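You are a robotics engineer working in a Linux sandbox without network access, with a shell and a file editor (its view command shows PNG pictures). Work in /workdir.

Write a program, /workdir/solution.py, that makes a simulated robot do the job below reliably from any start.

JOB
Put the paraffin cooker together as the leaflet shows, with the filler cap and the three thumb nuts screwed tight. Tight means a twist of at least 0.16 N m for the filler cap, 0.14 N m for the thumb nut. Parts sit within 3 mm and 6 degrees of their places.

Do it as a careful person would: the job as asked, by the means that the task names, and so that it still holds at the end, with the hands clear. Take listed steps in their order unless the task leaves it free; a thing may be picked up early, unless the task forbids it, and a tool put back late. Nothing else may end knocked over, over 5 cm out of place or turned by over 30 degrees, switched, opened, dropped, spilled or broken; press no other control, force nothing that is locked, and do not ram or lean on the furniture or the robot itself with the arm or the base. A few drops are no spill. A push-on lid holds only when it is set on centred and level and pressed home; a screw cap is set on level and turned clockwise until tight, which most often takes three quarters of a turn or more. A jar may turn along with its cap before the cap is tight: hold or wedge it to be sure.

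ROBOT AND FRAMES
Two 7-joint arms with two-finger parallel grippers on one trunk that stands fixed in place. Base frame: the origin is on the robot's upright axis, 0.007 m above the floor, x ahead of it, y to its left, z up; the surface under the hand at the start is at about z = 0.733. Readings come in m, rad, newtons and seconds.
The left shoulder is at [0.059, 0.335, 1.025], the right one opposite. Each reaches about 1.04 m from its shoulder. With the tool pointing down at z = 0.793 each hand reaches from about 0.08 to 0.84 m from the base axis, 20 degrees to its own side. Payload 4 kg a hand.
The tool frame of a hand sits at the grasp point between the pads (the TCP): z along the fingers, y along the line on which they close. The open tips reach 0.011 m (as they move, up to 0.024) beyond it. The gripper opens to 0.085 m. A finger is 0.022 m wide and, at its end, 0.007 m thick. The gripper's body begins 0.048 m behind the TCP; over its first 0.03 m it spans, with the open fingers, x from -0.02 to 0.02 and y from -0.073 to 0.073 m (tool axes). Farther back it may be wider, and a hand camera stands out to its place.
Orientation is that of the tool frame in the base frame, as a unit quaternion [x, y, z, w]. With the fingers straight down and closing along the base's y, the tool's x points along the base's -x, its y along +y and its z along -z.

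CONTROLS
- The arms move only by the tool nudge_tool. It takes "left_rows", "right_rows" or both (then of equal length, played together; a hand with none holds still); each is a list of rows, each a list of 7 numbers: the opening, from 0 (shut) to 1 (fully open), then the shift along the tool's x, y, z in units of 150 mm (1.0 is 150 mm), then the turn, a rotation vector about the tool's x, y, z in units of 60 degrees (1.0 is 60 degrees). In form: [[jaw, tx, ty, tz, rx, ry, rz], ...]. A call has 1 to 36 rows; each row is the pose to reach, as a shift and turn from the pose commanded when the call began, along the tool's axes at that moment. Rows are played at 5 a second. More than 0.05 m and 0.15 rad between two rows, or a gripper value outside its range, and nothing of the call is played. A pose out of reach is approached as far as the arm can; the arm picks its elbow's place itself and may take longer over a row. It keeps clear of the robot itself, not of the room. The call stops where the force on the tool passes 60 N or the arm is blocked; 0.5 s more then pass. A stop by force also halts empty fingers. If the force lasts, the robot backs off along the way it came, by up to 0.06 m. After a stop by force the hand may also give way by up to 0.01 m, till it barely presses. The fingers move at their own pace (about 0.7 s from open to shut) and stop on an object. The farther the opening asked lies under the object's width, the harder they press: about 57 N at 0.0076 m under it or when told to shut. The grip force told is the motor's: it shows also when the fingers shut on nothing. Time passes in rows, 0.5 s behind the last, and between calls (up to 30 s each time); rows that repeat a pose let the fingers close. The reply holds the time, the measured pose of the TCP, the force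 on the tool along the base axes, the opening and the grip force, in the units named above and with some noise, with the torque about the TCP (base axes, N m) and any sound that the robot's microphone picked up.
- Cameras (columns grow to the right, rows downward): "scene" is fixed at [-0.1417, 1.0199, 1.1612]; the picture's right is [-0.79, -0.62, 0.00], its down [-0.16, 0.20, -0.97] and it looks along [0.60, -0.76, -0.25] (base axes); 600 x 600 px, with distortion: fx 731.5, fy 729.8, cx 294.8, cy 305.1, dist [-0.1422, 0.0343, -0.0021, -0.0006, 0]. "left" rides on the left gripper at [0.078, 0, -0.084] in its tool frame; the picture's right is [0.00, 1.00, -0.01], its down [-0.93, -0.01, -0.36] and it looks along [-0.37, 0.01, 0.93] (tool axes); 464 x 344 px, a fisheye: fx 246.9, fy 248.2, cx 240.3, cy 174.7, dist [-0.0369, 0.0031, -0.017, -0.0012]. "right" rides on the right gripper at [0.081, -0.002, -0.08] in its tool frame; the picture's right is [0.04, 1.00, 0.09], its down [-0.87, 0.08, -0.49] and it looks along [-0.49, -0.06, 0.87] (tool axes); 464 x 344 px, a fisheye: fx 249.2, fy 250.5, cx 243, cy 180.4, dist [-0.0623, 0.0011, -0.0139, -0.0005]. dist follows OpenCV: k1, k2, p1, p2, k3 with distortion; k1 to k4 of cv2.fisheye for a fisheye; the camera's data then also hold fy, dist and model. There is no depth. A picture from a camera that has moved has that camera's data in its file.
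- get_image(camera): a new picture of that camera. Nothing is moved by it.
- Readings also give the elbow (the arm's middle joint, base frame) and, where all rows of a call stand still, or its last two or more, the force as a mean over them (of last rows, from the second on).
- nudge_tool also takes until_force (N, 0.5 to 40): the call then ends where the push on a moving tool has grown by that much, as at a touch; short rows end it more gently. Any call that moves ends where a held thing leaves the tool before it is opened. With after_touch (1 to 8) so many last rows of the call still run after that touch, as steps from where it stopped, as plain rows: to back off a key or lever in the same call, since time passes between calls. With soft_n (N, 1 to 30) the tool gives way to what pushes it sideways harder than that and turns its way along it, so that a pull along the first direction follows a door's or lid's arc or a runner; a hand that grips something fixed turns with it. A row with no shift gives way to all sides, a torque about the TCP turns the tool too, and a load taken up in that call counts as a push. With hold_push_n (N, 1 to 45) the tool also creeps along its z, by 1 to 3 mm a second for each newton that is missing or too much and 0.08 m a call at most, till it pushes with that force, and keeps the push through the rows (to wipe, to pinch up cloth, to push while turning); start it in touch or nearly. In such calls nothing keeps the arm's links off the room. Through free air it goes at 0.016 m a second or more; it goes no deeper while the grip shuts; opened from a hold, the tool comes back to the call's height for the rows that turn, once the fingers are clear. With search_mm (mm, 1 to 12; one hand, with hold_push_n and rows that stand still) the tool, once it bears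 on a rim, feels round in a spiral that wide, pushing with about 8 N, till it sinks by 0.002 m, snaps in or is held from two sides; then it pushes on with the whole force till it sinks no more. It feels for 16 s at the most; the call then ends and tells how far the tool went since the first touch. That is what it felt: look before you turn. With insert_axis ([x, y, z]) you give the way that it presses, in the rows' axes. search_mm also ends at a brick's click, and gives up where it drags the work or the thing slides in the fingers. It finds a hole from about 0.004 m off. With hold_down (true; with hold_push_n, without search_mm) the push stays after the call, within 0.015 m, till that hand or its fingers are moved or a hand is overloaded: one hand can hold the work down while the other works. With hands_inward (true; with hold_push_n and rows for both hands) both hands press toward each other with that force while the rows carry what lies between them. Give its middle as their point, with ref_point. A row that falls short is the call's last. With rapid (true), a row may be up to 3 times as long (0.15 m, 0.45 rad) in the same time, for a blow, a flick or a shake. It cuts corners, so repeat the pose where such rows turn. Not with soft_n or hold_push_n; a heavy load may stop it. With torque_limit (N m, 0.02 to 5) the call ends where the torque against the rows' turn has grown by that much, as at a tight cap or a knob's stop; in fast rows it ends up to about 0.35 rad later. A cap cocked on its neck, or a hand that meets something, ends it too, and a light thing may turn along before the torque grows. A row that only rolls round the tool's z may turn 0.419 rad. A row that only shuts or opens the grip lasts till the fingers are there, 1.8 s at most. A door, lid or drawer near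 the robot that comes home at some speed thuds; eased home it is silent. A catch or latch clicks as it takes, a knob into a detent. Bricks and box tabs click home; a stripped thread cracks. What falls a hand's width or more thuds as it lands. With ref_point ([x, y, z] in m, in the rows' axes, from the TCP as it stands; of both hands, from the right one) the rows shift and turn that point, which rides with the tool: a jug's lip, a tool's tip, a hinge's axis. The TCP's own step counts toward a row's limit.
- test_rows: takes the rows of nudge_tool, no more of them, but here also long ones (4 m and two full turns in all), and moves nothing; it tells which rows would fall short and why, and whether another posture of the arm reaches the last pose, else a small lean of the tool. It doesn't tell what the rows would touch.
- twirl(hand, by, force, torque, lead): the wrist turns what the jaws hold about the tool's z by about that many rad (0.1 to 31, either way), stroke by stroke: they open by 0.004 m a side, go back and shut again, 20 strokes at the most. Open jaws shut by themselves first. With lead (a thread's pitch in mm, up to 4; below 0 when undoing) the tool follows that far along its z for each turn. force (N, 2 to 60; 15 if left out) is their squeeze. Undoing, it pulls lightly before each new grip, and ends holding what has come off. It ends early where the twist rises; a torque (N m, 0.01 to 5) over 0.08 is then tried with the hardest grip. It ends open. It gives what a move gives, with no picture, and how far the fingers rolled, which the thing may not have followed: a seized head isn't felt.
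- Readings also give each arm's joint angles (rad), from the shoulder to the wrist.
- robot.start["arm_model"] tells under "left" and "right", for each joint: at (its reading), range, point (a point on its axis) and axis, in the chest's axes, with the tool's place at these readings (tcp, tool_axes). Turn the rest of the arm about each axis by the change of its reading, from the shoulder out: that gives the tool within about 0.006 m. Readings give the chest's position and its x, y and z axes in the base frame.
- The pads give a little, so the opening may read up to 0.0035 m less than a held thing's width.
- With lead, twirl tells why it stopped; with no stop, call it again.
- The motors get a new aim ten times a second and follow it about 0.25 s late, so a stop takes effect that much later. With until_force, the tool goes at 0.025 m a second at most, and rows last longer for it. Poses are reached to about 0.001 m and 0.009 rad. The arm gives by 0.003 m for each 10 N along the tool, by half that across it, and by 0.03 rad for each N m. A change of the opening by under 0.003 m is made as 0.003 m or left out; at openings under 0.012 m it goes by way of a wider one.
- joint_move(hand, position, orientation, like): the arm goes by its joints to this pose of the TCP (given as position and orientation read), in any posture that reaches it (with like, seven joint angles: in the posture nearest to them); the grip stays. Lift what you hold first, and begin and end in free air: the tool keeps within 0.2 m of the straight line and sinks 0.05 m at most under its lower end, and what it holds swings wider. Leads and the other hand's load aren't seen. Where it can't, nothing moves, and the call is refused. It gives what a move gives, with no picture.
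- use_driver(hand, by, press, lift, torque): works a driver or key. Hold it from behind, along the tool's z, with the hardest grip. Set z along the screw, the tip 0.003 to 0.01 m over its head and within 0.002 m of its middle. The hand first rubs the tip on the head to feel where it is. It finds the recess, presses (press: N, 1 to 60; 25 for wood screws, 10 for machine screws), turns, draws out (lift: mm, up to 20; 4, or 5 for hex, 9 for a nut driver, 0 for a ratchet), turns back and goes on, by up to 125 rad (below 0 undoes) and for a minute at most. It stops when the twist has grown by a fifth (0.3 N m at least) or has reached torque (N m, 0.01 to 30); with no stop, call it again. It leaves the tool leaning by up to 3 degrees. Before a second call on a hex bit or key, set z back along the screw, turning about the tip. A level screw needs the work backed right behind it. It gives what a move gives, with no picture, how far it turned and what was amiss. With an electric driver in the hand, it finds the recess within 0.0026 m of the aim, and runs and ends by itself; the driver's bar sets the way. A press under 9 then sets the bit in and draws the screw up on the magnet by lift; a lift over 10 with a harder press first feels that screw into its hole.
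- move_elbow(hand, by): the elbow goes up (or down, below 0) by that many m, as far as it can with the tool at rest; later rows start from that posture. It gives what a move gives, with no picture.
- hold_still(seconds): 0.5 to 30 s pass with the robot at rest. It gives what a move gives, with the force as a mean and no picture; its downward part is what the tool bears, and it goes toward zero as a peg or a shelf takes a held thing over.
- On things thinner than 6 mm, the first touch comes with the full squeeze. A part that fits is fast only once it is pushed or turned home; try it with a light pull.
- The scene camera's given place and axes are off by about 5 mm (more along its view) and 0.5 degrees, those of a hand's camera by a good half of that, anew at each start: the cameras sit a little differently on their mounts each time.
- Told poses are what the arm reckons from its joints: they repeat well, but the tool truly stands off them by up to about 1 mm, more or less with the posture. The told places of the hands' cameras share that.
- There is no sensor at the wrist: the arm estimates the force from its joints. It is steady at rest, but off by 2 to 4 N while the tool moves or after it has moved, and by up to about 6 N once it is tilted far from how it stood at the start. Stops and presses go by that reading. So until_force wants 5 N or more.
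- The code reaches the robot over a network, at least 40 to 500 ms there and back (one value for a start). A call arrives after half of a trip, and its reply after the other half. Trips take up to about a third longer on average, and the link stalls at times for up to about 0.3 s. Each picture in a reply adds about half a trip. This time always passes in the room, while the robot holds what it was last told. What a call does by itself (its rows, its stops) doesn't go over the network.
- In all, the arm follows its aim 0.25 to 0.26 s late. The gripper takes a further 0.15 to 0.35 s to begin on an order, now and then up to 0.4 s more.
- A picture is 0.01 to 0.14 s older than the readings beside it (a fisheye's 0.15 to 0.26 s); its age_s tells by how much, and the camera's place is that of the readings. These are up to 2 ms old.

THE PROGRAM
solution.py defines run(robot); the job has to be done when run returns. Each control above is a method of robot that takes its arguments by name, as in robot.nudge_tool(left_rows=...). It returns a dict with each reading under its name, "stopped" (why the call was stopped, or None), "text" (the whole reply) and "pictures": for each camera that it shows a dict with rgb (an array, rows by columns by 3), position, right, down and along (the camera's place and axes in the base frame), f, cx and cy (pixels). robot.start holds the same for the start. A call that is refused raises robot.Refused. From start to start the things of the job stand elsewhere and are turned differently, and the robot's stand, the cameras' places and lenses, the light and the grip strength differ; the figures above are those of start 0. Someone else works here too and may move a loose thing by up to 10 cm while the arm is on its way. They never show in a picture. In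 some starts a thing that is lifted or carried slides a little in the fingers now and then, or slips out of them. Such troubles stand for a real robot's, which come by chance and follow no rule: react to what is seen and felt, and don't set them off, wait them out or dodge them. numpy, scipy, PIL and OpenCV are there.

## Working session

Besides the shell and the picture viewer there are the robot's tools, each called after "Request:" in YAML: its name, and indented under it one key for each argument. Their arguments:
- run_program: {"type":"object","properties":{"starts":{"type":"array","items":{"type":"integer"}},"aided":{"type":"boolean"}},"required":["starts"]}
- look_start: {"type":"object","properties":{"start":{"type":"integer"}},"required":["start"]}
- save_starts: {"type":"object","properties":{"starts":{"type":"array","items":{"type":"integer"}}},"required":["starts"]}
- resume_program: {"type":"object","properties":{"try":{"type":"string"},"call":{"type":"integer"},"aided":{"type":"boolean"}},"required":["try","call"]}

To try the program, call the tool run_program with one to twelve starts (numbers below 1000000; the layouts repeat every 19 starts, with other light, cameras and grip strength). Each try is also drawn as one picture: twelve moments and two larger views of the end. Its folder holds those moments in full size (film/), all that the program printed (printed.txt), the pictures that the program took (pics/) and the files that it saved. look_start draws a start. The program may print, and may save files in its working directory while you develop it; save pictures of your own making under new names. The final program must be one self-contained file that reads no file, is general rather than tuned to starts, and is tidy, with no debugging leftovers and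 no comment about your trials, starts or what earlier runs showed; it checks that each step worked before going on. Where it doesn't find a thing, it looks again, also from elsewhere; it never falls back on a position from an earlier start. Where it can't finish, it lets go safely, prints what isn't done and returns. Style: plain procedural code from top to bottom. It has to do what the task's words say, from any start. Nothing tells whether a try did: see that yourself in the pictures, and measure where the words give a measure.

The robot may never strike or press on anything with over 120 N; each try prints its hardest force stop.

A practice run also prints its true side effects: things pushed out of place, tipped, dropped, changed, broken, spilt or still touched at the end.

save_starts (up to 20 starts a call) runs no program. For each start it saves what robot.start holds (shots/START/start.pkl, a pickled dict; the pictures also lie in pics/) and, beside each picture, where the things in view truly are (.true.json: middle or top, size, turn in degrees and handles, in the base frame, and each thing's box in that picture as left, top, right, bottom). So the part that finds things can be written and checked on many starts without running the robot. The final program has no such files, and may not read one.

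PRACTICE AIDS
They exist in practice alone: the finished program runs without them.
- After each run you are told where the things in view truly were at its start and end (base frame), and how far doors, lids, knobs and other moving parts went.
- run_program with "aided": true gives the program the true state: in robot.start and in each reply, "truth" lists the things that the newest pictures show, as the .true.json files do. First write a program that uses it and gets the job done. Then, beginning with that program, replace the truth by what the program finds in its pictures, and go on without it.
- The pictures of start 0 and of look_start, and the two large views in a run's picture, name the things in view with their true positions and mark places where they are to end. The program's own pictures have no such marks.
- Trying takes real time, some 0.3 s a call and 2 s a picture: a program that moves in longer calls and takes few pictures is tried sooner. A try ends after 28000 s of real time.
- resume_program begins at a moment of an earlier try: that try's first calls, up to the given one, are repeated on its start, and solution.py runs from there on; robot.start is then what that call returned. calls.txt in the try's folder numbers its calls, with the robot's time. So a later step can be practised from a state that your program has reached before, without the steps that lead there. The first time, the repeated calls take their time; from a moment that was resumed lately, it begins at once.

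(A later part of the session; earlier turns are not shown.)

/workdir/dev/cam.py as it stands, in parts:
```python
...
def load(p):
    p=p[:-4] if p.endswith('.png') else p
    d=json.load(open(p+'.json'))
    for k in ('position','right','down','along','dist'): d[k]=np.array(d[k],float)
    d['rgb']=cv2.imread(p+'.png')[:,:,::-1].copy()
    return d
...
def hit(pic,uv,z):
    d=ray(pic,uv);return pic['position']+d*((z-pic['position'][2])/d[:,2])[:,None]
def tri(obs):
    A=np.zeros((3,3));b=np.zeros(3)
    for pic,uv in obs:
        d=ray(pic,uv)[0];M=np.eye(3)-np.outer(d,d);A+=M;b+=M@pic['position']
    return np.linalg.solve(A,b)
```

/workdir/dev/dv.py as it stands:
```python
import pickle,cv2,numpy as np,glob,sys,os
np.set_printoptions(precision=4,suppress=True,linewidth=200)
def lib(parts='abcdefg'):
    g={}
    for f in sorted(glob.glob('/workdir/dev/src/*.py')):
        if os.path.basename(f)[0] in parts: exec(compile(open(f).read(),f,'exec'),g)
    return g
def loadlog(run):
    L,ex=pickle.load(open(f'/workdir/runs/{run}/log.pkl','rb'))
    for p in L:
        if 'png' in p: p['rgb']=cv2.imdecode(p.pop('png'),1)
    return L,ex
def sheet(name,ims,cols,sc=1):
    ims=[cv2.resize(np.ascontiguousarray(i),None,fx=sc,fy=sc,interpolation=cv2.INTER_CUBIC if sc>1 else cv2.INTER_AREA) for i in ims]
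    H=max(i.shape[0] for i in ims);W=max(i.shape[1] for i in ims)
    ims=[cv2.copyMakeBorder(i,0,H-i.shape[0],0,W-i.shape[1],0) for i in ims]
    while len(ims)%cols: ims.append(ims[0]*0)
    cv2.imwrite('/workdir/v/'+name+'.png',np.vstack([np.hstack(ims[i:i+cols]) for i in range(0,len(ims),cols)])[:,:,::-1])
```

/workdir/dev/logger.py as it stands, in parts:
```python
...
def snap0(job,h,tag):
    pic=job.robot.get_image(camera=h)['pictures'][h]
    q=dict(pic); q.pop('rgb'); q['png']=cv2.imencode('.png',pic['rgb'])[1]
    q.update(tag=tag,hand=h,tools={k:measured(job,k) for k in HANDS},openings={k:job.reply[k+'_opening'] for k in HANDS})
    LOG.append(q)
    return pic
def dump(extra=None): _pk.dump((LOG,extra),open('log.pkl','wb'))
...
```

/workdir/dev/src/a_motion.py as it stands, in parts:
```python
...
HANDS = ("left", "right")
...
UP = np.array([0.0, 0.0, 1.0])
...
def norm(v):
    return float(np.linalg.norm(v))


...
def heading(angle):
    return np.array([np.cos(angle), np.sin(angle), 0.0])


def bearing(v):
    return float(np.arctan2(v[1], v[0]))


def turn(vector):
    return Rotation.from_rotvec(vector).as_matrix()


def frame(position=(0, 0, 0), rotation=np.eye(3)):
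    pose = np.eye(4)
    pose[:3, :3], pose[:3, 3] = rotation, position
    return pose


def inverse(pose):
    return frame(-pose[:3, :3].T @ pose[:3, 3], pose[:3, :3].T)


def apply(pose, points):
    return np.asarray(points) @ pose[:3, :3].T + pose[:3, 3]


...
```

View /workdir/v/a.png

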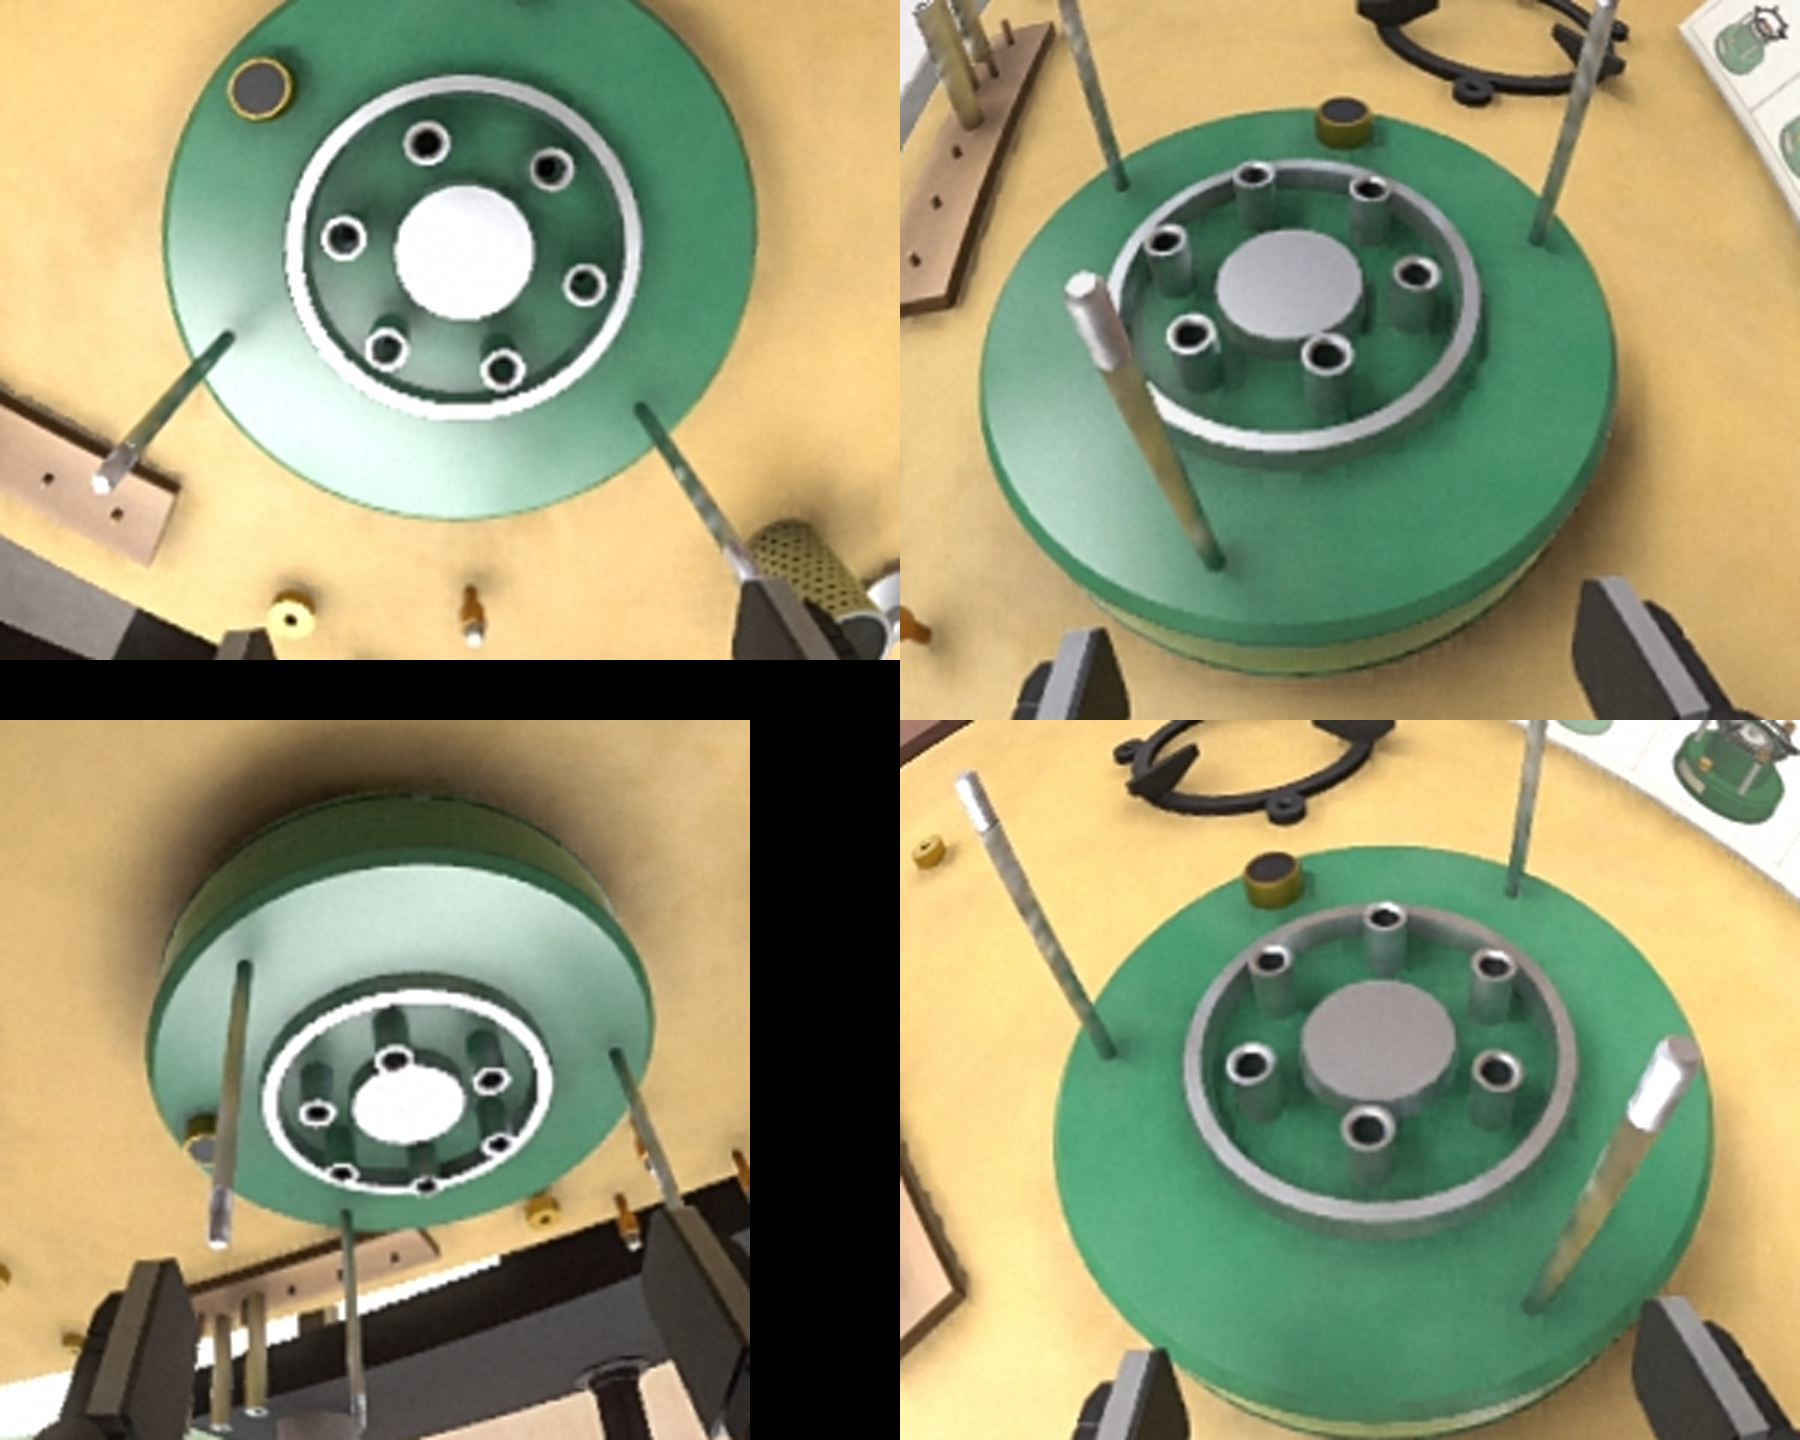

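View /workdir/v/b.png

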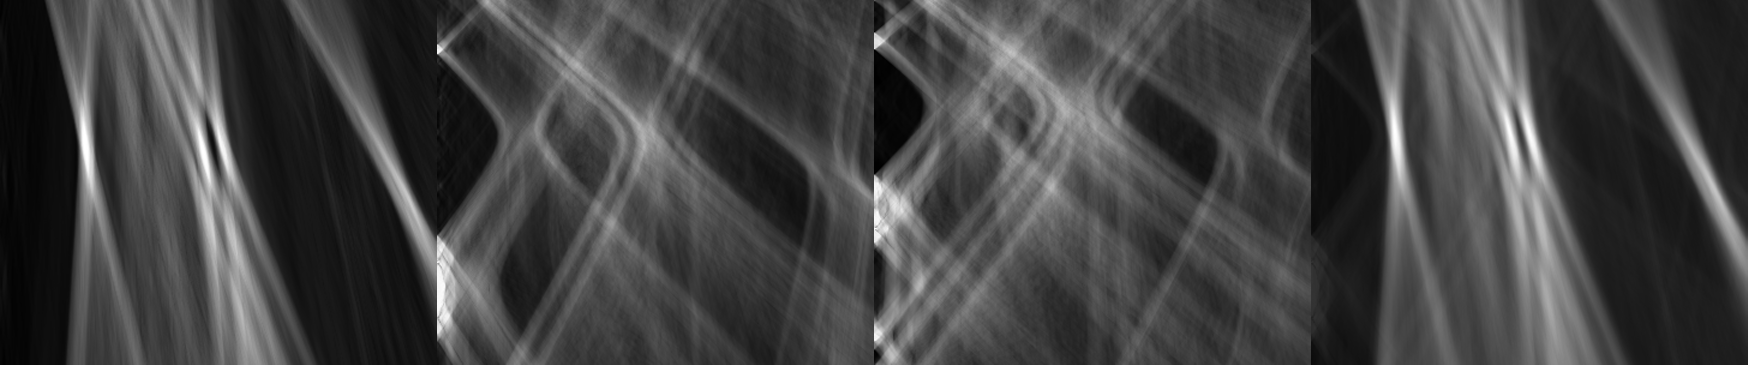

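```bash
cd /workdir/dev; cat > src/b_vision.py <<'E'


# ---------------------------------------------------------------- pictures

def make_view(job, hand, picture, opening):
    axes = np.array([picture["right"], picture["down"], picture["along"]]).T
    told = frame(picture["position"], Rotation.from_matrix(axes).as_matrix())
    return SimpleNamespace(
        hand=hand, told=told, tool=told @ inverse(job.mount[hand]), opening=opening,
        focal=np.array([picture["f"], picture["fy"]]), dist=np.array(picture["dist"]),
        centre=np.array([picture["cx"], picture["cy"]]), clear=None,
        image=cv2.GaussianBlur(np.float32(picture["rgb"]), (0, 0), 0.6))


def camera(job, view):
    return view.told @ job.fix[view.hand]


def pixels(view, points):
    """Fisheye projection of points that are given in the camera's axes."""
    radius = np.hypot(points[..., 0], points[..., 1]) + 1e-12
    angle = np.minimum(np.arctan2(radius, points[..., 2]), 1.25)
    square, k = angle * angle, view.dist
    bent = angle * (1 + square * (k[0] + square * (k[1] + square * (k[2] + square * k[3]))))
    return points[..., :2] * (bent / radius)[..., None] * view.focal + view.centre


def project(job, view, points):
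    return pixels(view, apply(inverse(camera(job, view)), points))


def sample(image, places, how=cv2.INTER_LINEAR):
    flat = np.float32(places).reshape(len(places), -1, 2)
    return cv2.remap(image, flat, None, how).reshape(places.shape[:-1] + image.shape[2:])


def corners(low, high):
    return np.array(np.meshgrid(*zip(low, high))).reshape(3, -1).T


def clear_mask(job, view):
    """The pixels that show the room, not the fingers or the rim of the lens."""
    if view.clear is None:
        rows, columns = view.image.shape[:2]
        mask = np.zeros((rows, columns), np.uint8)
        cv2.circle(mask, np.int32(view.centre).tolist(), int(0.93 * view.focal[0]), 1, -1)
        mask[:3], mask[-3:], mask[:, :3], mask[:, -3:] = 0, 0, 0, 0
        for low, high in finger_boxes(view.opening):
            box = corners(low, high)
            box = (box[:, None] + box[None]).reshape(-1, 3) / 2
            outline = cv2.convexHull(np.int32(project(job, view, apply(view.tool, box)).round()))
            cv2.fillConvexPoly(mask, outline, 0)
            cv2.polylines(mask, [outline], True, 0, 5)
        view.clear = mask
    return view.clear


# ---------------------------------------------------------------- outlines

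def hidden(points, eye, solids):
    """Which points the upright tubes (x, y, outer, inner, foot, top) hide from the eye."""
    if not len(solids):
        return np.zeros(len(points), bool)
    x, y, outer, inner, foot, top = np.asarray(solids).T[:, None, :]
    ray = eye - points
    rise = np.where(np.abs(ray[:, 2:]) < 1e-6, 1e-6, ray[:, 2:])
    ends = (foot + 2e-4 - points[:, 2:]) / rise, (top - 2e-4 - points[:, 2:]) / rise
    first, last = np.maximum(np.minimum(*ends), 0), np.minimum(np.maximum(*ends), 1)
    dx, dy = points[:, :1] - x, points[:, 1:2] - y
    a = ray[:, :1] ** 2 + ray[:, 1:2] ** 2 + 1e-12
    b, c = dx * ray[:, :1] + dy * ray[:, 1:2], dx * dx + dy * dy
    near, at_first, at_last = (a * t * t + 2 * b * t + c
                               for t in (np.clip(-b / a, first, last), first, last))
    through = (near < (outer - 2e-4) ** 2) & (np.maximum(at_first, at_last) > (inner + 2e-4) ** 2)
    return (through & (last > first)).any(axis=1)


def outline(shape, eye, focal):
    """Points and tangents of the shape's edges that the eye sees, in the shape's own axes."""
    points, tangents = [], []
    segments = list(shape.lines)
    for x, y, radius, foot, top in shape.walls:
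        away = eye[:2] - (x, y)
        if norm(away) > 1.05 * radius:
            for side in (-1, 1):
                rim = (x, y, 0) + radius * heading(bearing(away) + side * np.arccos(radius / norm(away)))
                segments.append((rim + foot * UP, rim + top * UP))
    for start, end in segments:
        a, b = start - eye, end - eye
        count = min(int(norm(a / norm(a) - b / norm(b)) * focal / 2.5), 40)
        if count:
            points.append(start + np.outer((np.arange(count) + 0.5) / count, end - start))
            tangents.append(np.tile((end - start) / norm(end - start), (count, 1)))
    for x, y, radius, z in shape.rings:
        count = int(np.clip(2.5 * radius * focal / norm(eye - (x, y, z)), 10, 160))
        around = np.arange(count) * 2 * np.pi / count
        cos, sin = np.cos(around), np.sin(around)
        points.append(np.stack([x + radius * cos, y + radius * sin, z + 0 * cos], 1))
        tangents.append(np.stack([-sin, cos, 0 * cos], 1))
    points, tangents = np.concatenate(points), np.concatenate(tangents)
    seen = ~hidden(points, eye, shape.solids)
    return points[seen], tangents[seen]


def match_edges(job, view, shape, placed, span, blockers=(), masked=True):
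    """Seeks the picture's edges within span pixels of the shape's, placed in the camera's axes.

    Gives the outline points, their normals and matches in the picture, and how sharp each is.
    """
    points, tangents = outline(shape, np.linalg.inv(placed)[:3, 3], view.focal[0])
    places = pixels(view, apply(placed, points))
    keep = ((places > 2) & (places < np.array(view.image.shape[1::-1]) - 3)).all(axis=1)
    if masked and keep.any():
        keep &= sample(clear_mask(job, view), places, cv2.INTER_NEAREST) > 0
        eye = camera(job, view)
        keep &= ~hidden(apply(eye @ placed, points), eye[:3, 3], blockers)
    if keep.sum() < 4:
        return None
    points, places = points[keep], places[keep]
    along = pixels(view, apply(placed, points + 1e-4 * tangents[keep])) - places
    along /= np.linalg.norm(along, axis=1, keepdims=True) + 1e-12
    normals = along[:, ::-1] * (1, -1)
    steps = np.arange(-np.ceil(span) - 1, np.ceil(span) + 1.1, 0.5)
    grid = (places[:, None, None] + steps[None, :, None, None] * normals[:, None, None]
            + np.array([-0.7, 0.7])[None, None, :, None] * along[:, None, None])
    colours = sample(view.image, grid, cv2.INTER_CUBIC)
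    profile = colours.mean(axis=2)
    across = ((profile[:, 2:] - profile[:, :-2]) ** 2).sum(axis=2)
    lengthwise = ((colours[:, 1:-1, 0] - colours[:, 1:-1, 1]) ** 2).sum(axis=2) / 2
    energy = np.sqrt(across)
    before, here, after = energy[:, :-2], energy[:, 1:-1], energy[:, 2:]
    offsets = steps[2:-2] + 0.25 * (after - before) / np.maximum(2 * here - before - after, 1e-6)
    floor = (3.0 + 0.035 * profile[:, 2:-2].mean(axis=2)) ** 2
    sharp = np.maximum(across - 3 * lengthwise, 0)[:, 1:-1] / (across[:, 1:-1] + floor)
    sharp *= (here >= before) & (here > after)
    offsets = np.where(sharp > 0, offsets, 0)
    best = (sharp * here ** 0.25 * np.exp(-(offsets / span) ** 2 * 2)).argmax(axis=1)
    each = np.arange(len(best))
    return SimpleNamespace(points=points, normals=normals, offsets=offsets[each, best],
                           places=places, sharp=sharp[each, best], share=keep.mean())


def support(matches):
    """The share of the outline that lies on an edge in the pictures."""
    hits = [m.sharp * np.exp(-(m.offsets / 1.1) ** 2) for m in matches if m]
    return float(np.concatenate(hits).sum() / (sum(map(len, hits)) + 5)) if hits else 0.0


def fit(job, sights, place, spread, spans, blockers=()):
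    """Adjusts parameters, from zero and within about spread, till outlines lie on edges.

    sights are pairs of view and shape; place(parameters, view, shape) puts the shape in the
    camera's axes. Gives the parameters and the last matches.
    """
    spread = np.asarray(spread, float)
    values = np.zeros(len(spread))
    for span in (*spans, None):
        matches = [match_edges(job, view, shape, place(values, view, shape), span or 2.0, blockers,
                               shape.name != "pads") for view, shape in sights]
        if span is None or not any(matches):
            return values, matches
        slopes = []
        for (view, shape), m in zip(sights, matches):
            if m:
                moved = [apply(place(values + step, view, shape), m.points)
                         for step in np.diag(spread) * 1e-3]
                slopes.append(((pixels(view, np.array(moved)) - m.places) * m.normals).sum(2).T * 1e3)
        slopes = np.concatenate(slopes)
        offsets = np.concatenate([m.offsets for m in matches if m])
        sharp = np.concatenate([m.sharp for m in matches if m])
        step = np.zeros(len(spread))
        for width in (1.0, 0.6, 0.4, 0.4):
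            weights = sharp ** 2 / (1 + ((offsets - slopes @ step) / (width * span)) ** 2) ** 2
            weighted = slopes.T * weights
            step = np.linalg.solve(weighted @ slopes + np.eye(len(spread)),
                                   weighted @ offsets - values / spread)
        values = values + step * spread
E
python3 - <<'E'
from dv import *
from cam import *
L=pickle.load(open('../runs/004_start1/log.pkl','rb'))
f=lambda p,o:(np.array(p,float)+0.5)/3-0.5+o
P=hit(L[0],f([(427,143),(551,168),(584,285),(503,369),(387,349),(344,237)],(60,0)),0.749+0.072); c=P.mean(0)
pol=lambda P:np.c_[np.hypot(*(P-c)[:,:2].T)*1e3,np.degrees(np.arctan2((P-c)[:,1],(P-c)[:,0]))]
print(c,pol(P)); print(pol(hit(L[0],f([(260,88)],(60,0)),0.749+0.062)),pol(hit(L[0],f([(229,337),(640,408)],(60,0)),0.749+0.052)))
print(tri([(L[0],f((260,88),(60,0))),(L[6],f((1343-900,108),(80,0)))])[2]-0.749,tri([(L[0],f((503,369),(60,0))),(L[6],f((1190-900,335),(80,0)))])[2]-0.749)
L,_=loadlog('005_start1')
sheet('a',[L[i]['rgb'][150:,:] for i in (12,18,31,37)],2,2)
E
```

```text
[ 0.5434 -0.0667  0.821 ] [[  39.8777   42.21  ]
 [  40.1783  -17.3367]
 [  39.8076  -78.2129]
 [  39.8888 -137.6195]
 [  39.9895  162.678 ]
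 [  40.0168  102.0887]]
[[90.2149 72.2541]] [[  91.1309  132.1258]
 [  90.8061 -107.3506]]
0.06753357674812743 0.07666878921151044
```

View /workdir/v/a.png

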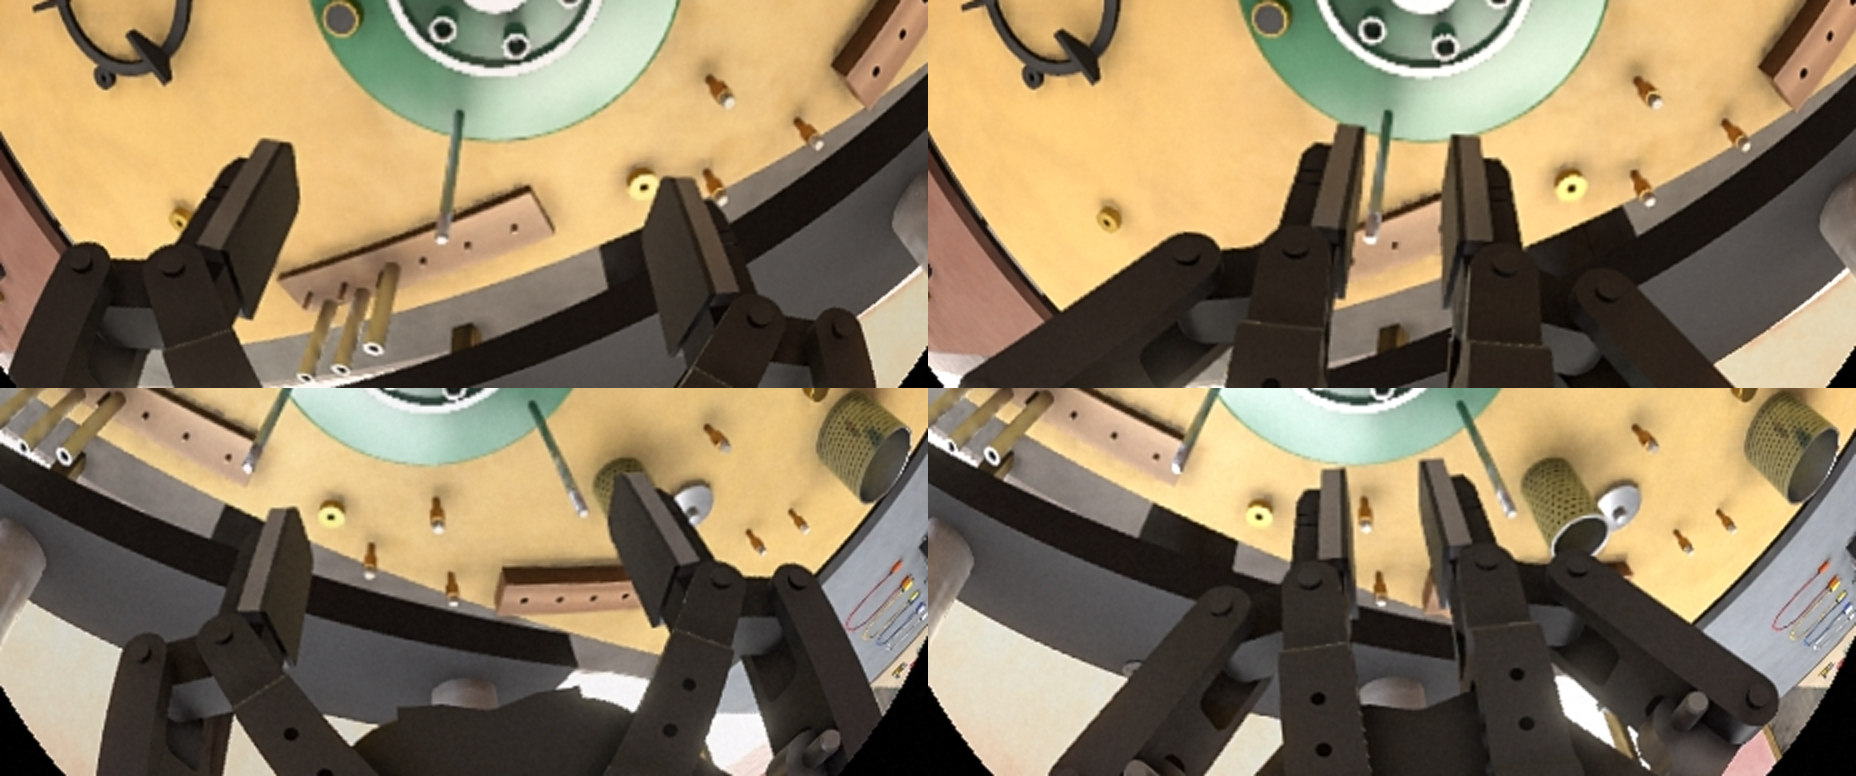

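```bash
cd /workdir/dev; cat > src/c_shapes.py <<'E'


def tip_reach(opening):
    """How far the finger tips stand beyond the TCP."""
    return np.sqrt(0.05715 ** 2 - (opening / 2 - 0.0049) ** 2) - 0.0325


def finger_boxes(opening):
    """Boxes (low and high corner, in tool axes) around the fingers and their links."""
    half, tip = opening / 2, tip_reach(opening)
    one_side = [((-0.011, half, tip - 0.038), (0.011, half + 0.0075, tip)),
                ((-0.008, half + 0.0075, tip - 0.038), (0.008, half + 0.015, tip - 0.002)),
                ((-0.018, half + 0.001, tip - 0.054), (0.018, half + 0.018, tip - 0.038)),
                ((-0.014, half + 0.018, tip - 0.066), (0.014, half + 0.034, tip - 0.043)),
                ((-0.0195, 0.6 * half, -0.08), (0.0195, 0.063 + 0.25 * half, tip - 0.058))]
    boxes = [((-0.0375, -0.0375, -0.11), (0.0375, 0.0375, -0.075))]
    for (x0, y0, z0), (x1, y1, z1) in one_side:
        boxes += [((x0, y0, z0), (x1, y1, z1)), ((x0, -y1, z0), (x1, -y0, z1))]
    return np.array(boxes)
E
cat > geo.py <<'E'
from dv import *
from types import SimpleNamespace as NS
G=lib(); globals().update(G)
def mkjob(L):
    job=NS(mount={},fix={h:np.eye(4) for h in HANDS})
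    for h in HANDS:
        Ms=[inverse(p['tools'][h])@frame(p['position'],np.array([p['right'],p['down'],p['along']]).T) for p in L if p['hand']==h]
        job.mount[h]=frame(np.median([m[:3,3] for m in Ms],0),Rotation.from_matrix([m[:3,:3] for m in Ms]).mean().as_matrix()) if Ms else np.eye(4)
    job.views=[]
    for p in L:
        v=make_view(job,p['hand'],p,p['openings'][p['hand']]); v.tag=p['tag']; v.tools=p['tools']; v.rgb=p['rgb']; v.info=p.get('info'); job.views.append(v)
    return job
def mk(name,rings=(),walls=(),solids=(),lines=()):
    return NS(name=name,rings=np.array(rings,float).reshape(-1,4)/1e3,walls=np.array(walls,float).reshape(-1,5)/1e3,solids=np.array(solids,float).reshape(-1,6)/1e3,lines=np.array(lines,float).reshape(-1,2,3)/1e3)
def one(s,kind,i):
    d=dict(name=s.name,rings=[],walls=[],lines=[],solids=s.solids); d[kind]=[getattr(s,kind)[i]]; return NS(**d)
def bundle(items,P,free,spans):
    """items: (job,view,shapefn(P),placefn(P),keys); P dict; free: dict name->sigma"""
    names=list(free); P0=dict(P)
    for span in spans:
        J=[];o=[];w=[]
        for job,v,sf,pf,keys in items:
            keys=[k for k in keys if k in free]
            s=sf(P);T=pf(P)
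            pert=[(sf(Q),pf(Q)) for Q in ({**P,k:P[k]+free[k]*1e-3} for k in keys)]
            for kind in('rings','walls','lines'):
                for i,a in enumerate(getattr(s,kind)):
                    try: m=match_edges(job,v,one(s,kind,i),T,span,masked=s.name!='pads')
                    except ValueError: m=None
                    if not m: continue
                    j=np.zeros((len(m.points),len(names)),'f4')
                    for k,(s2,T2) in zip(keys,pert):
                        b=getattr(s2,kind)[i];p=m.points.copy()
                        if kind=='lines':
                            t=np.linalg.norm(p-a[0],axis=1)/norm(a[1]-a[0]); p=b[0]+np.outer(t,b[1]-b[0])
                        else:
                            p[:,:2]=b[:2]+(p[:,:2]-a[:2])*b[2]/a[2]
                            if kind=='rings': p[:,2]=b[3]
                        j[:,names.index(k)]=((pixels(v,apply(T2,p))-m.places)*m.normals).sum(1)*1e3
                    J.append(j);o.append(m.offsets);w.append(m.sharp)
        J=np.concatenate(J);o=np.concatenate(o);w=np.concatenate(w)
        x=np.array([(P[k]-P0[k])/free[k] for k in names]);st=0*x
        for wd in(1,.6,.4,.4):
            W=w**2/(1+((o-J@st)/(wd*span))**2)**2; JW=J.T*W
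            st=np.linalg.solve(JW@J+np.eye(len(x)),JW@o-x)
        for k,d in zip(names,st): P[k]+=d*free[k]
    print('n',len(o),'med res',np.median(np.abs(o-J@st)[w>0.5]))
    return P
def overlay(job,v,pairs,sc=3,crop=True,masked=True):
    im=cv2.resize(v.rgb,None,fx=sc,fy=sc,interpolation=cv2.INTER_CUBIC);A=[]
    for s,T in pairs:
        m=match_edges(job,v,s,T,2,masked=masked and s.name!='pads')
        if not m: continue
        for p,o,sh in zip((m.places+0.5)*sc-0.5,m.offsets,m.sharp):
            cv2.circle(im,(int(p[0]*16),int(p[1]*16)),10,(0,80,255) if abs(o)<1 and sh>0.4 else (255,0,0),-1,cv2.LINE_AA,4);A.append(p)
    if crop and A:
        A=np.array(A);lo=np.maximum(A.min(0)-10*sc,0).astype(int);hi=(A.max(0)+10*sc).astype(int);im=im[lo[1]:hi[1],lo[0]:hi[0]]
    return im
def fixof(P,pre): return frame([P[pre+k] for k in 'xyz'],turn([P[pre+k] for k in 'abc']))
E
cat > g1.py <<'E'
from geo import *
D=dict(R1=100,z1=52,R2=104,z2=46,ro=57,ri=52,zr=61,rb=22,zb=61,tc=38.3,to=6,ti=3.8,zt=73,zf=71,nc=87,no=10.5,ni=8.7,zn=64,rc=89,rr=2.7,ztop=169)
def tank(P):
    p=NS(**{k:P[k] for k in D})
    rings=[(0,0,p.R1,p.z1),(0,0,p.R2,p.z2),(0,0,p.ro,p.zr),(0,0,p.ri,p.zr),(0,0,p.rb,p.zb),(p.nc,0,p.no,p.zn),(p.nc,0,p.ni,p.zn),(p.nc,0,p.no,p.z1)]
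    walls=[(p.nc,0,p.no,p.z1,p.zn)]
    solids=[(0,0,p.R2,0,0,p.z2),(0,0,p.R1,0,p.z2,p.z1),(0,0,p.ro,p.ri,p.z1,p.zr),(0,0,p.rb,0,p.z1,p.zb),(p.nc,0,p.no,0,p.z1,p.zn)]
    for a in range(30,360,60):
        x,y,_=p.tc*heading(np.radians(a)); rings+=[(x,y,p.to,p.zt),(x,y,p.ti,p.zf)]; solids.append((x,y,p.to,p.to-1,p.z1,p.zt)); walls.append((x,y,p.to,p.z1+4,p.zt))
    for a in (60,180,300):
        x,y,_=p.rc*heading(np.radians(a)); walls.append((x,y,p.rr,p.z1,p.ztop-2)); solids.append((x,y,p.rr,0,p.z1,p.ztop-2)); rings.append((x,y,1.8,p.ztop))
    return mk('tank',rings,walls,solids)
PD=dict(px=11,py=0,pt=7.5,dtip=0,dx=0)
def pads(P,w):
    h=w*500+P['py'];t=tip_reach(w)*1e3+P['dtip'];x=P['px'];o=h+P['pt'];L=[];d=P['dx']
    for s in(-1,1):
        L+=[((d+x,s*(h+1),t),(d+x,s*(o-1),t)),((d+x,s*h,t-2),(d+x,s*h,t-35))]
        if w>0.04: L+=[((d+x-1,s*h,t),(d-x+1,s*h,t)),((d-x,s*h,t-2),(d-x,s*h,t-35))]
    return mk('pads',lines=L)
if __name__=='__main__':
    P={**D,**PD};free={};items=[];jobs={};pitems=[]
    for s in (1,3,8,9,17,0):
        L,tr=loadlog(f'005_start{s}');job=jobs[s]=mkjob(L);T=tr[0]
        q=f'{s}_';keys=[]
        for k,val,sg in(('x',T['centre'][0],.005),('y',T['centre'][1],.005),('z',T['foot_top_z'][0],.0001),('yaw',np.radians(T['yaw']-90),.02),('s',(T['size'][0]+T['size'][2])/(0.211+0.1692),.0001)):
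            P[q+k]=val;free[q+k]=sg;keys.append(q+k)
        for h in HANDS:
            for k in 'xyzabc': P[q+h+k]=0;free[q+h+k]=0.004 if k in 'xyz' else 0.006
        for v in job.views:
            ck=[q+v.hand+k for k in 'xyzabc']
            pf=lambda P,v=v,q=q:inverse(v.told@fixof(P,q+v.hand))@frame([P[q+k] for k in 'xyz'],turn(UP*P[q+'yaw'])*P[q+'s'])
            v.pf=pf
            c=apply(pf(P),[0,0,0.06]);u=pixels(v,c)
            if norm(c)<0.4 and 30<u[0]<430 and 10<u[1]<250 and v.tag!='jaw': items.append((job,v,tank,pf,keys+ck+list(D)))
            v.pp=lambda P,v=v,q=q,job=job:inverse(job.mount[v.hand]@fixof(P,q+v.hand))
            if v.tag in('roll','jaw'): pitems.append((job,v,lambda P,w=v.opening:pads(P,w),v.pp,list(PD)))
    print(len(items))
    P=bundle(items,P,free,(7,5,4))
    P=bundle(items,P,{**free,**{k:3 for k in D}},(3,3,2,2,1.5,1.5))
    print({k:round(float(P[k]),2) for k in D})
    for s in jobs:
        for h in HANDS:
            Q=bundle([i for i in pitems if i[0] is jobs[s] and i[1].hand==h],dict(P),dict(px=1,py=1,dtip=3,dx=3),(4,3,2,1.5))
            print(s,h,np.array([P[f'{s}_{h}{k}'] for k in 'xyzabc']).round(4)*1e3,{k:round(float(Q[k]),2) for k in PD})
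    pickle.dump(P,open('P1.pkl','wb'))
    ims=[overlay(jobs[s],v,[(tank(P),v.pf(P)),(pads(P,v.opening),v.pp(P))],2,False) for s,i in((1,12),(8,31),(17,13),(9,17)) for v in [jobs[s].views[i]]]
    sheet('a',ims,2)
E
time python3 g1.py | grep -v "^n .* res 0.[0-4]"
```

```text
84
n 75861 med res 0.6151943232625963
{'R1': 100.65, 'z1': 59.17, 'R2': 105.14, 'z2': 52.86, 'ro': 57.15, 'ri': 51.85, 'zr': 67.16, 'rb': 21.94, 'zb': 67.17, 'tc': 37.38, 'to': 6.92, 'ti': 4.09, 'zt': 79.3, 'zf': 79.08, 'nc': 86.08, 'no': 8.98, 'ni': 8.83, 'zn': 69.2, 'rc': 86.2, 'rr': 2.67, 'ztop': 176.67}
1 left [-3.1 -2.4  0.3  5.3  0.1 -3.7] {'px': 10.92, 'py': -0.03, 'pt': 7.5, 'dtip': 1.76, 'dx': 0.21}
1 right [ 0.6  0.   2.3  0.4 -0.7 -8.1] {'px': 10.24, 'py': 0.6, 'pt': 7.5, 'dtip': 1.96, 'dx': 0.12}
3 left [-1.3 -1.  -2.  -3.2  3.5  3.2] {'px': 10.94, 'py': 0.21, 'pt': 7.5, 'dtip': -0.31, 'dx': 0.65}
3 right [ 2.   3.  -0.9  3.8 -1.8  3.4] {'px': 10.83, 'py': -0.24, 'pt': 7.5, 'dtip': -1.33, 'dx': 0.41}
8 left [ 0.3 -0.2  0.6 -0.2  4.2 -3. ] {'px': 11.88, 'py': 0.35, 'pt': 7.5, 'dtip': 0.45, 'dx': 0.76}
8 right [-4.7  2.  -2.4  4.6  1.  -4.3] {'px': 10.78, 'py': -0.66, 'pt': 7.5, 'dtip': -1.75, 'dx': 1.71}
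9 left [ 2.8  0.6 -2.1 -2.5  0.1  2.4] {'px': 12.12, 'py': 0.39, 'pt': 7.5, 'dtip': 1.86, 'dx': 0.72}
9 right [-1.8  2.6  4.9 -5.  -3.2 -5. ] {'px': 10.77, 'py': 0.68, 'pt': 7.5, 'dtip': 1.0, 'dx': 0.26}
17 left [-0.7 -2.  -0.6 -2.5  4.9  1.3] {'px': 10.79, 'py': -0.63, 'pt': 7.5, 'dtip': -0.25, 'dx': 1.5}
17 right [ 5.3  0.7  0.3  1.6 -6.3  0.8] {'px': 11.54, 'py': 1.0, 'pt': 7.5, 'dtip': 2.22, 'dx': -1.36}
0 left [-4.6  0.2  0.6  7.1  0.1 -0.6] {'px': 12.1, 'py': 0.45, 'pt': 7.5, 'dtip': 0.47, 'dx': -0.01}
0 right [-3.2  0.7  2.  -3.5  7.2 -4. ] {'px': 11.13, 'py': 0.69, 'pt': 7.5, 'dtip': 1.6, 'dx': -1.1}
real	0m28.873s
user	0m30.352s
sys	0m1.480s
```

View /workdir/v/a.png

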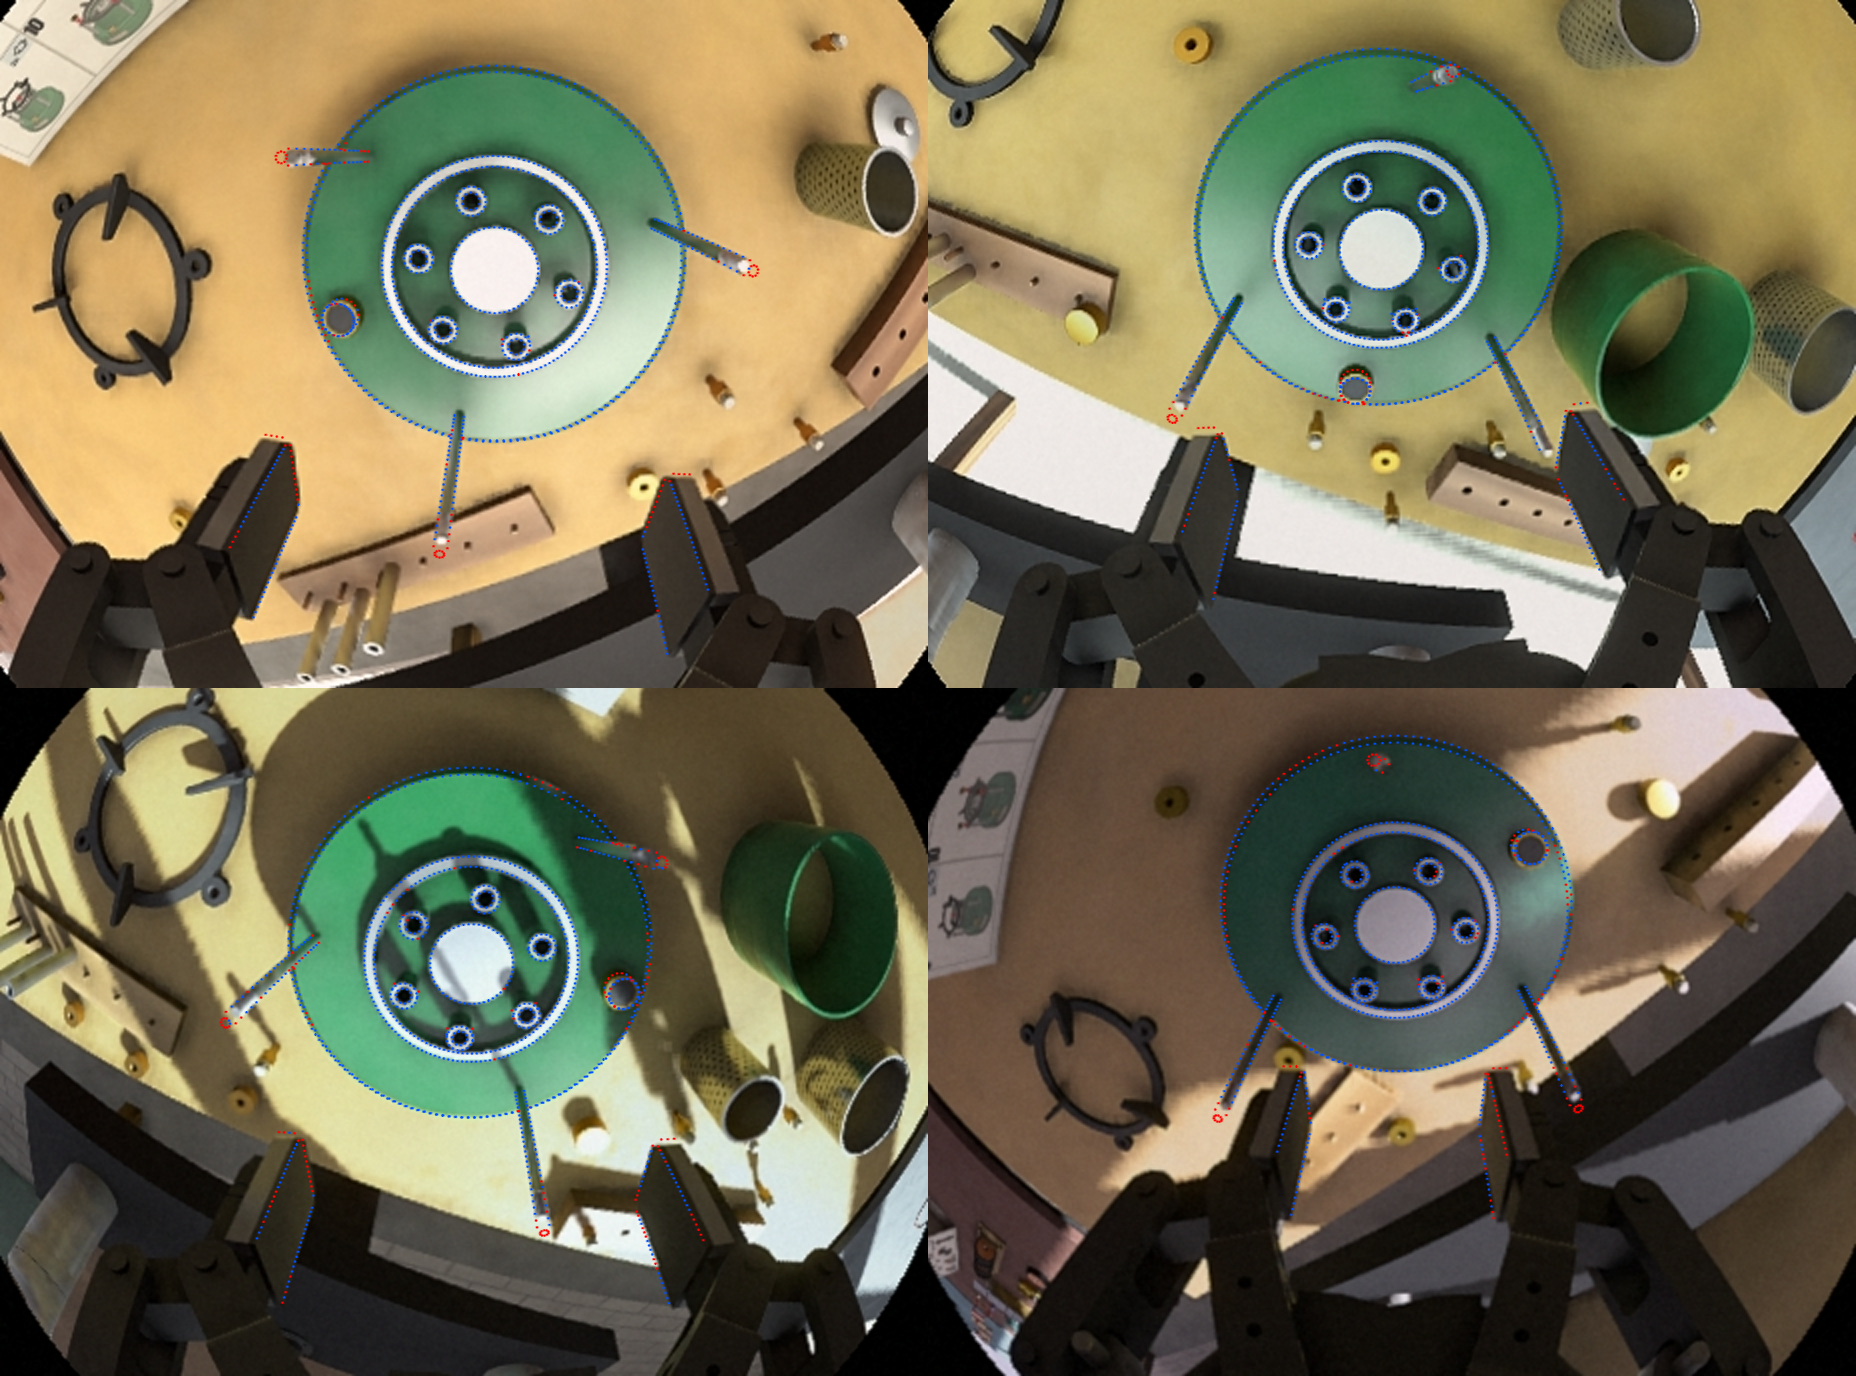

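```bash
cd /workdir/dev; python3 - <<'E'
s=open('g1.py').read()
s=s.replace("D=dict(R1=100,z1=52,R2=104,z2=46,ro=57,ri=52,zr=61,rb=22,zb=61,tc=38.3,to=6,ti=3.8,zt=73,zf=71,nc=87,no=10.5,ni=8.7,zn=64,rc=89,rr=2.7,ztop=169)",
"D=dict(R1=100.6,z1=58,R2=105.1,z2=52,ro=57.1,ri=51.9,zr=66,rb=22,zb=66,tc=37.4,to=6.9,ti=4.1,zt=78.3,zf=77,nc=86.1,no=10.7,ni=8.8,zn=68.2,rc=86.2,rr=2.7,ztop=169.2)")
s=s.replace("dtip=0,","dtip=-2,")
s=s.replace("v.pp,list(PD))","v.pp,list(PD)+ck)")
s=s.replace("""    P=bundle(items,P,{**free,**{k:3 for k in D}},(3,3,2,2,1.5,1.5))
""","""    P=bundle(items+pitems,P,{**free,**{k:3 for k in D if k not in('ztop','no')},'dtip':3},(4,3,3))
    P=bundle(items+pitems,P,{**free,**{k:3 for k in D if k not in('no',)},'dtip':3,'px':1,'py':1},(2,2,1.5,1.5))
    print({k:round(float(P[k]),2) for k in PD})
""").replace("(4,3,2,1.5))","(2,1.5))")
s=s.replace("2,False) for","3,False)[560:1020,250:1100] for")
open('g1.py','w').write(s)
E
time python3 g1.py | grep -v "^n ... "
```

```text
84
n 76712 med res 0.33063690270344037
n 84566 med res 0.3014981869473485
n 84732 med res 0.27383045719864446
{'px': 10.91, 'py': 0.09, 'pt': 7.5, 'dtip': -0.08, 'dx': 0.0}
{'R1': 100.69, 'z1': 59.89, 'R2': 105.2, 'z2': 53.54, 'ro': 57.17, 'ri': 51.87, 'zr': 67.86, 'rb': 21.95, 'zb': 67.89, 'tc': 37.39, 'to': 6.92, 'ti': 4.09, 'zt': 80.04, 'zf': 79.85, 'nc': 84.59, 'no': 10.7, 'ni': 7.83, 'zn': 70.85, 'rc': 86.23, 'rr': 2.67, 'ztop': 169.12}
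1 left [-3.2 -2.  -0.7  5.4  0.3 -3.9] {'px': 10.93, 'py': -0.01, 'pt': 7.5, 'dtip': 0.72, 'dx': 0.21}
1 right [ 0.4  1.8  1.7  4.8 -0.  -6.8] {'px': 10.85, 'py': 0.71, 'pt': 7.5, 'dtip': 1.74, 'dx': -1.01}
3 left [-1.5  0.  -1.7  0.6  4.3  3.1] {'px': 10.8, 'py': 0.05, 'pt': 7.5, 'dtip': -0.53, 'dx': 0.13}
3 right [ 1.7  2.8 -1.   3.2 -0.9  3.5] {'px': 10.88, 'py': -0.13, 'pt': 7.5, 'dtip': -1.01, 'dx': 0.39}
8 left [-0.   0.3  0.7  1.5  5.4 -2.9] {'px': 10.94, 'py': -0.02, 'pt': 7.5, 'dtip': -0.32, 'dx': 0.24}
8 right [-5.1  2.1 -2.5  5.   2.5 -4. ] {'px': 10.95, 'py': 0.06, 'pt': 7.5, 'dtip': -0.09, 'dx': 0.08}
9 left [ 2.1  2.  -2.7  1.   2.5  2. ] {'px': 10.87, 'py': 0.08, 'pt': 7.5, 'dtip': 0.1, 'dx': 0.05}
9 right [-2.9  3.   3.8 -5.   0.  -3. ] {'px': 10.89, 'py': -0.08, 'pt': 7.5, 'dtip': -0.44, 'dx': 0.32}
17 left [-1.1 -1.9 -0.9 -2.2  5.9  1.7] {'px': 10.92, 'py': -0.04, 'pt': 7.5, 'dtip': 0.76, 'dx': 0.28}
17 right [ 4.4  0.3 -0.3 -0.3 -3.3  1.1] {'px': 11.02, 'py': 0.42, 'pt': 7.5, 'dtip': 1.45, 'dx': -0.7}
0 left [-4.7 -0.4  0.1  4.7  0.6 -0.5] {'px': 10.78, 'py': 0.05, 'pt': 7.5, 'dtip': -0.91, 'dx': 0.04}
0 right [-2.8  1.1  1.6 -3.1  5.4 -3.6] {'px': 10.92, 'py': 0.14, 'pt': 7.5, 'dtip': -0.18, 'dx': -0.12}
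real	0m31.008s
user	0m32.891s
sys	0m1.472s
```

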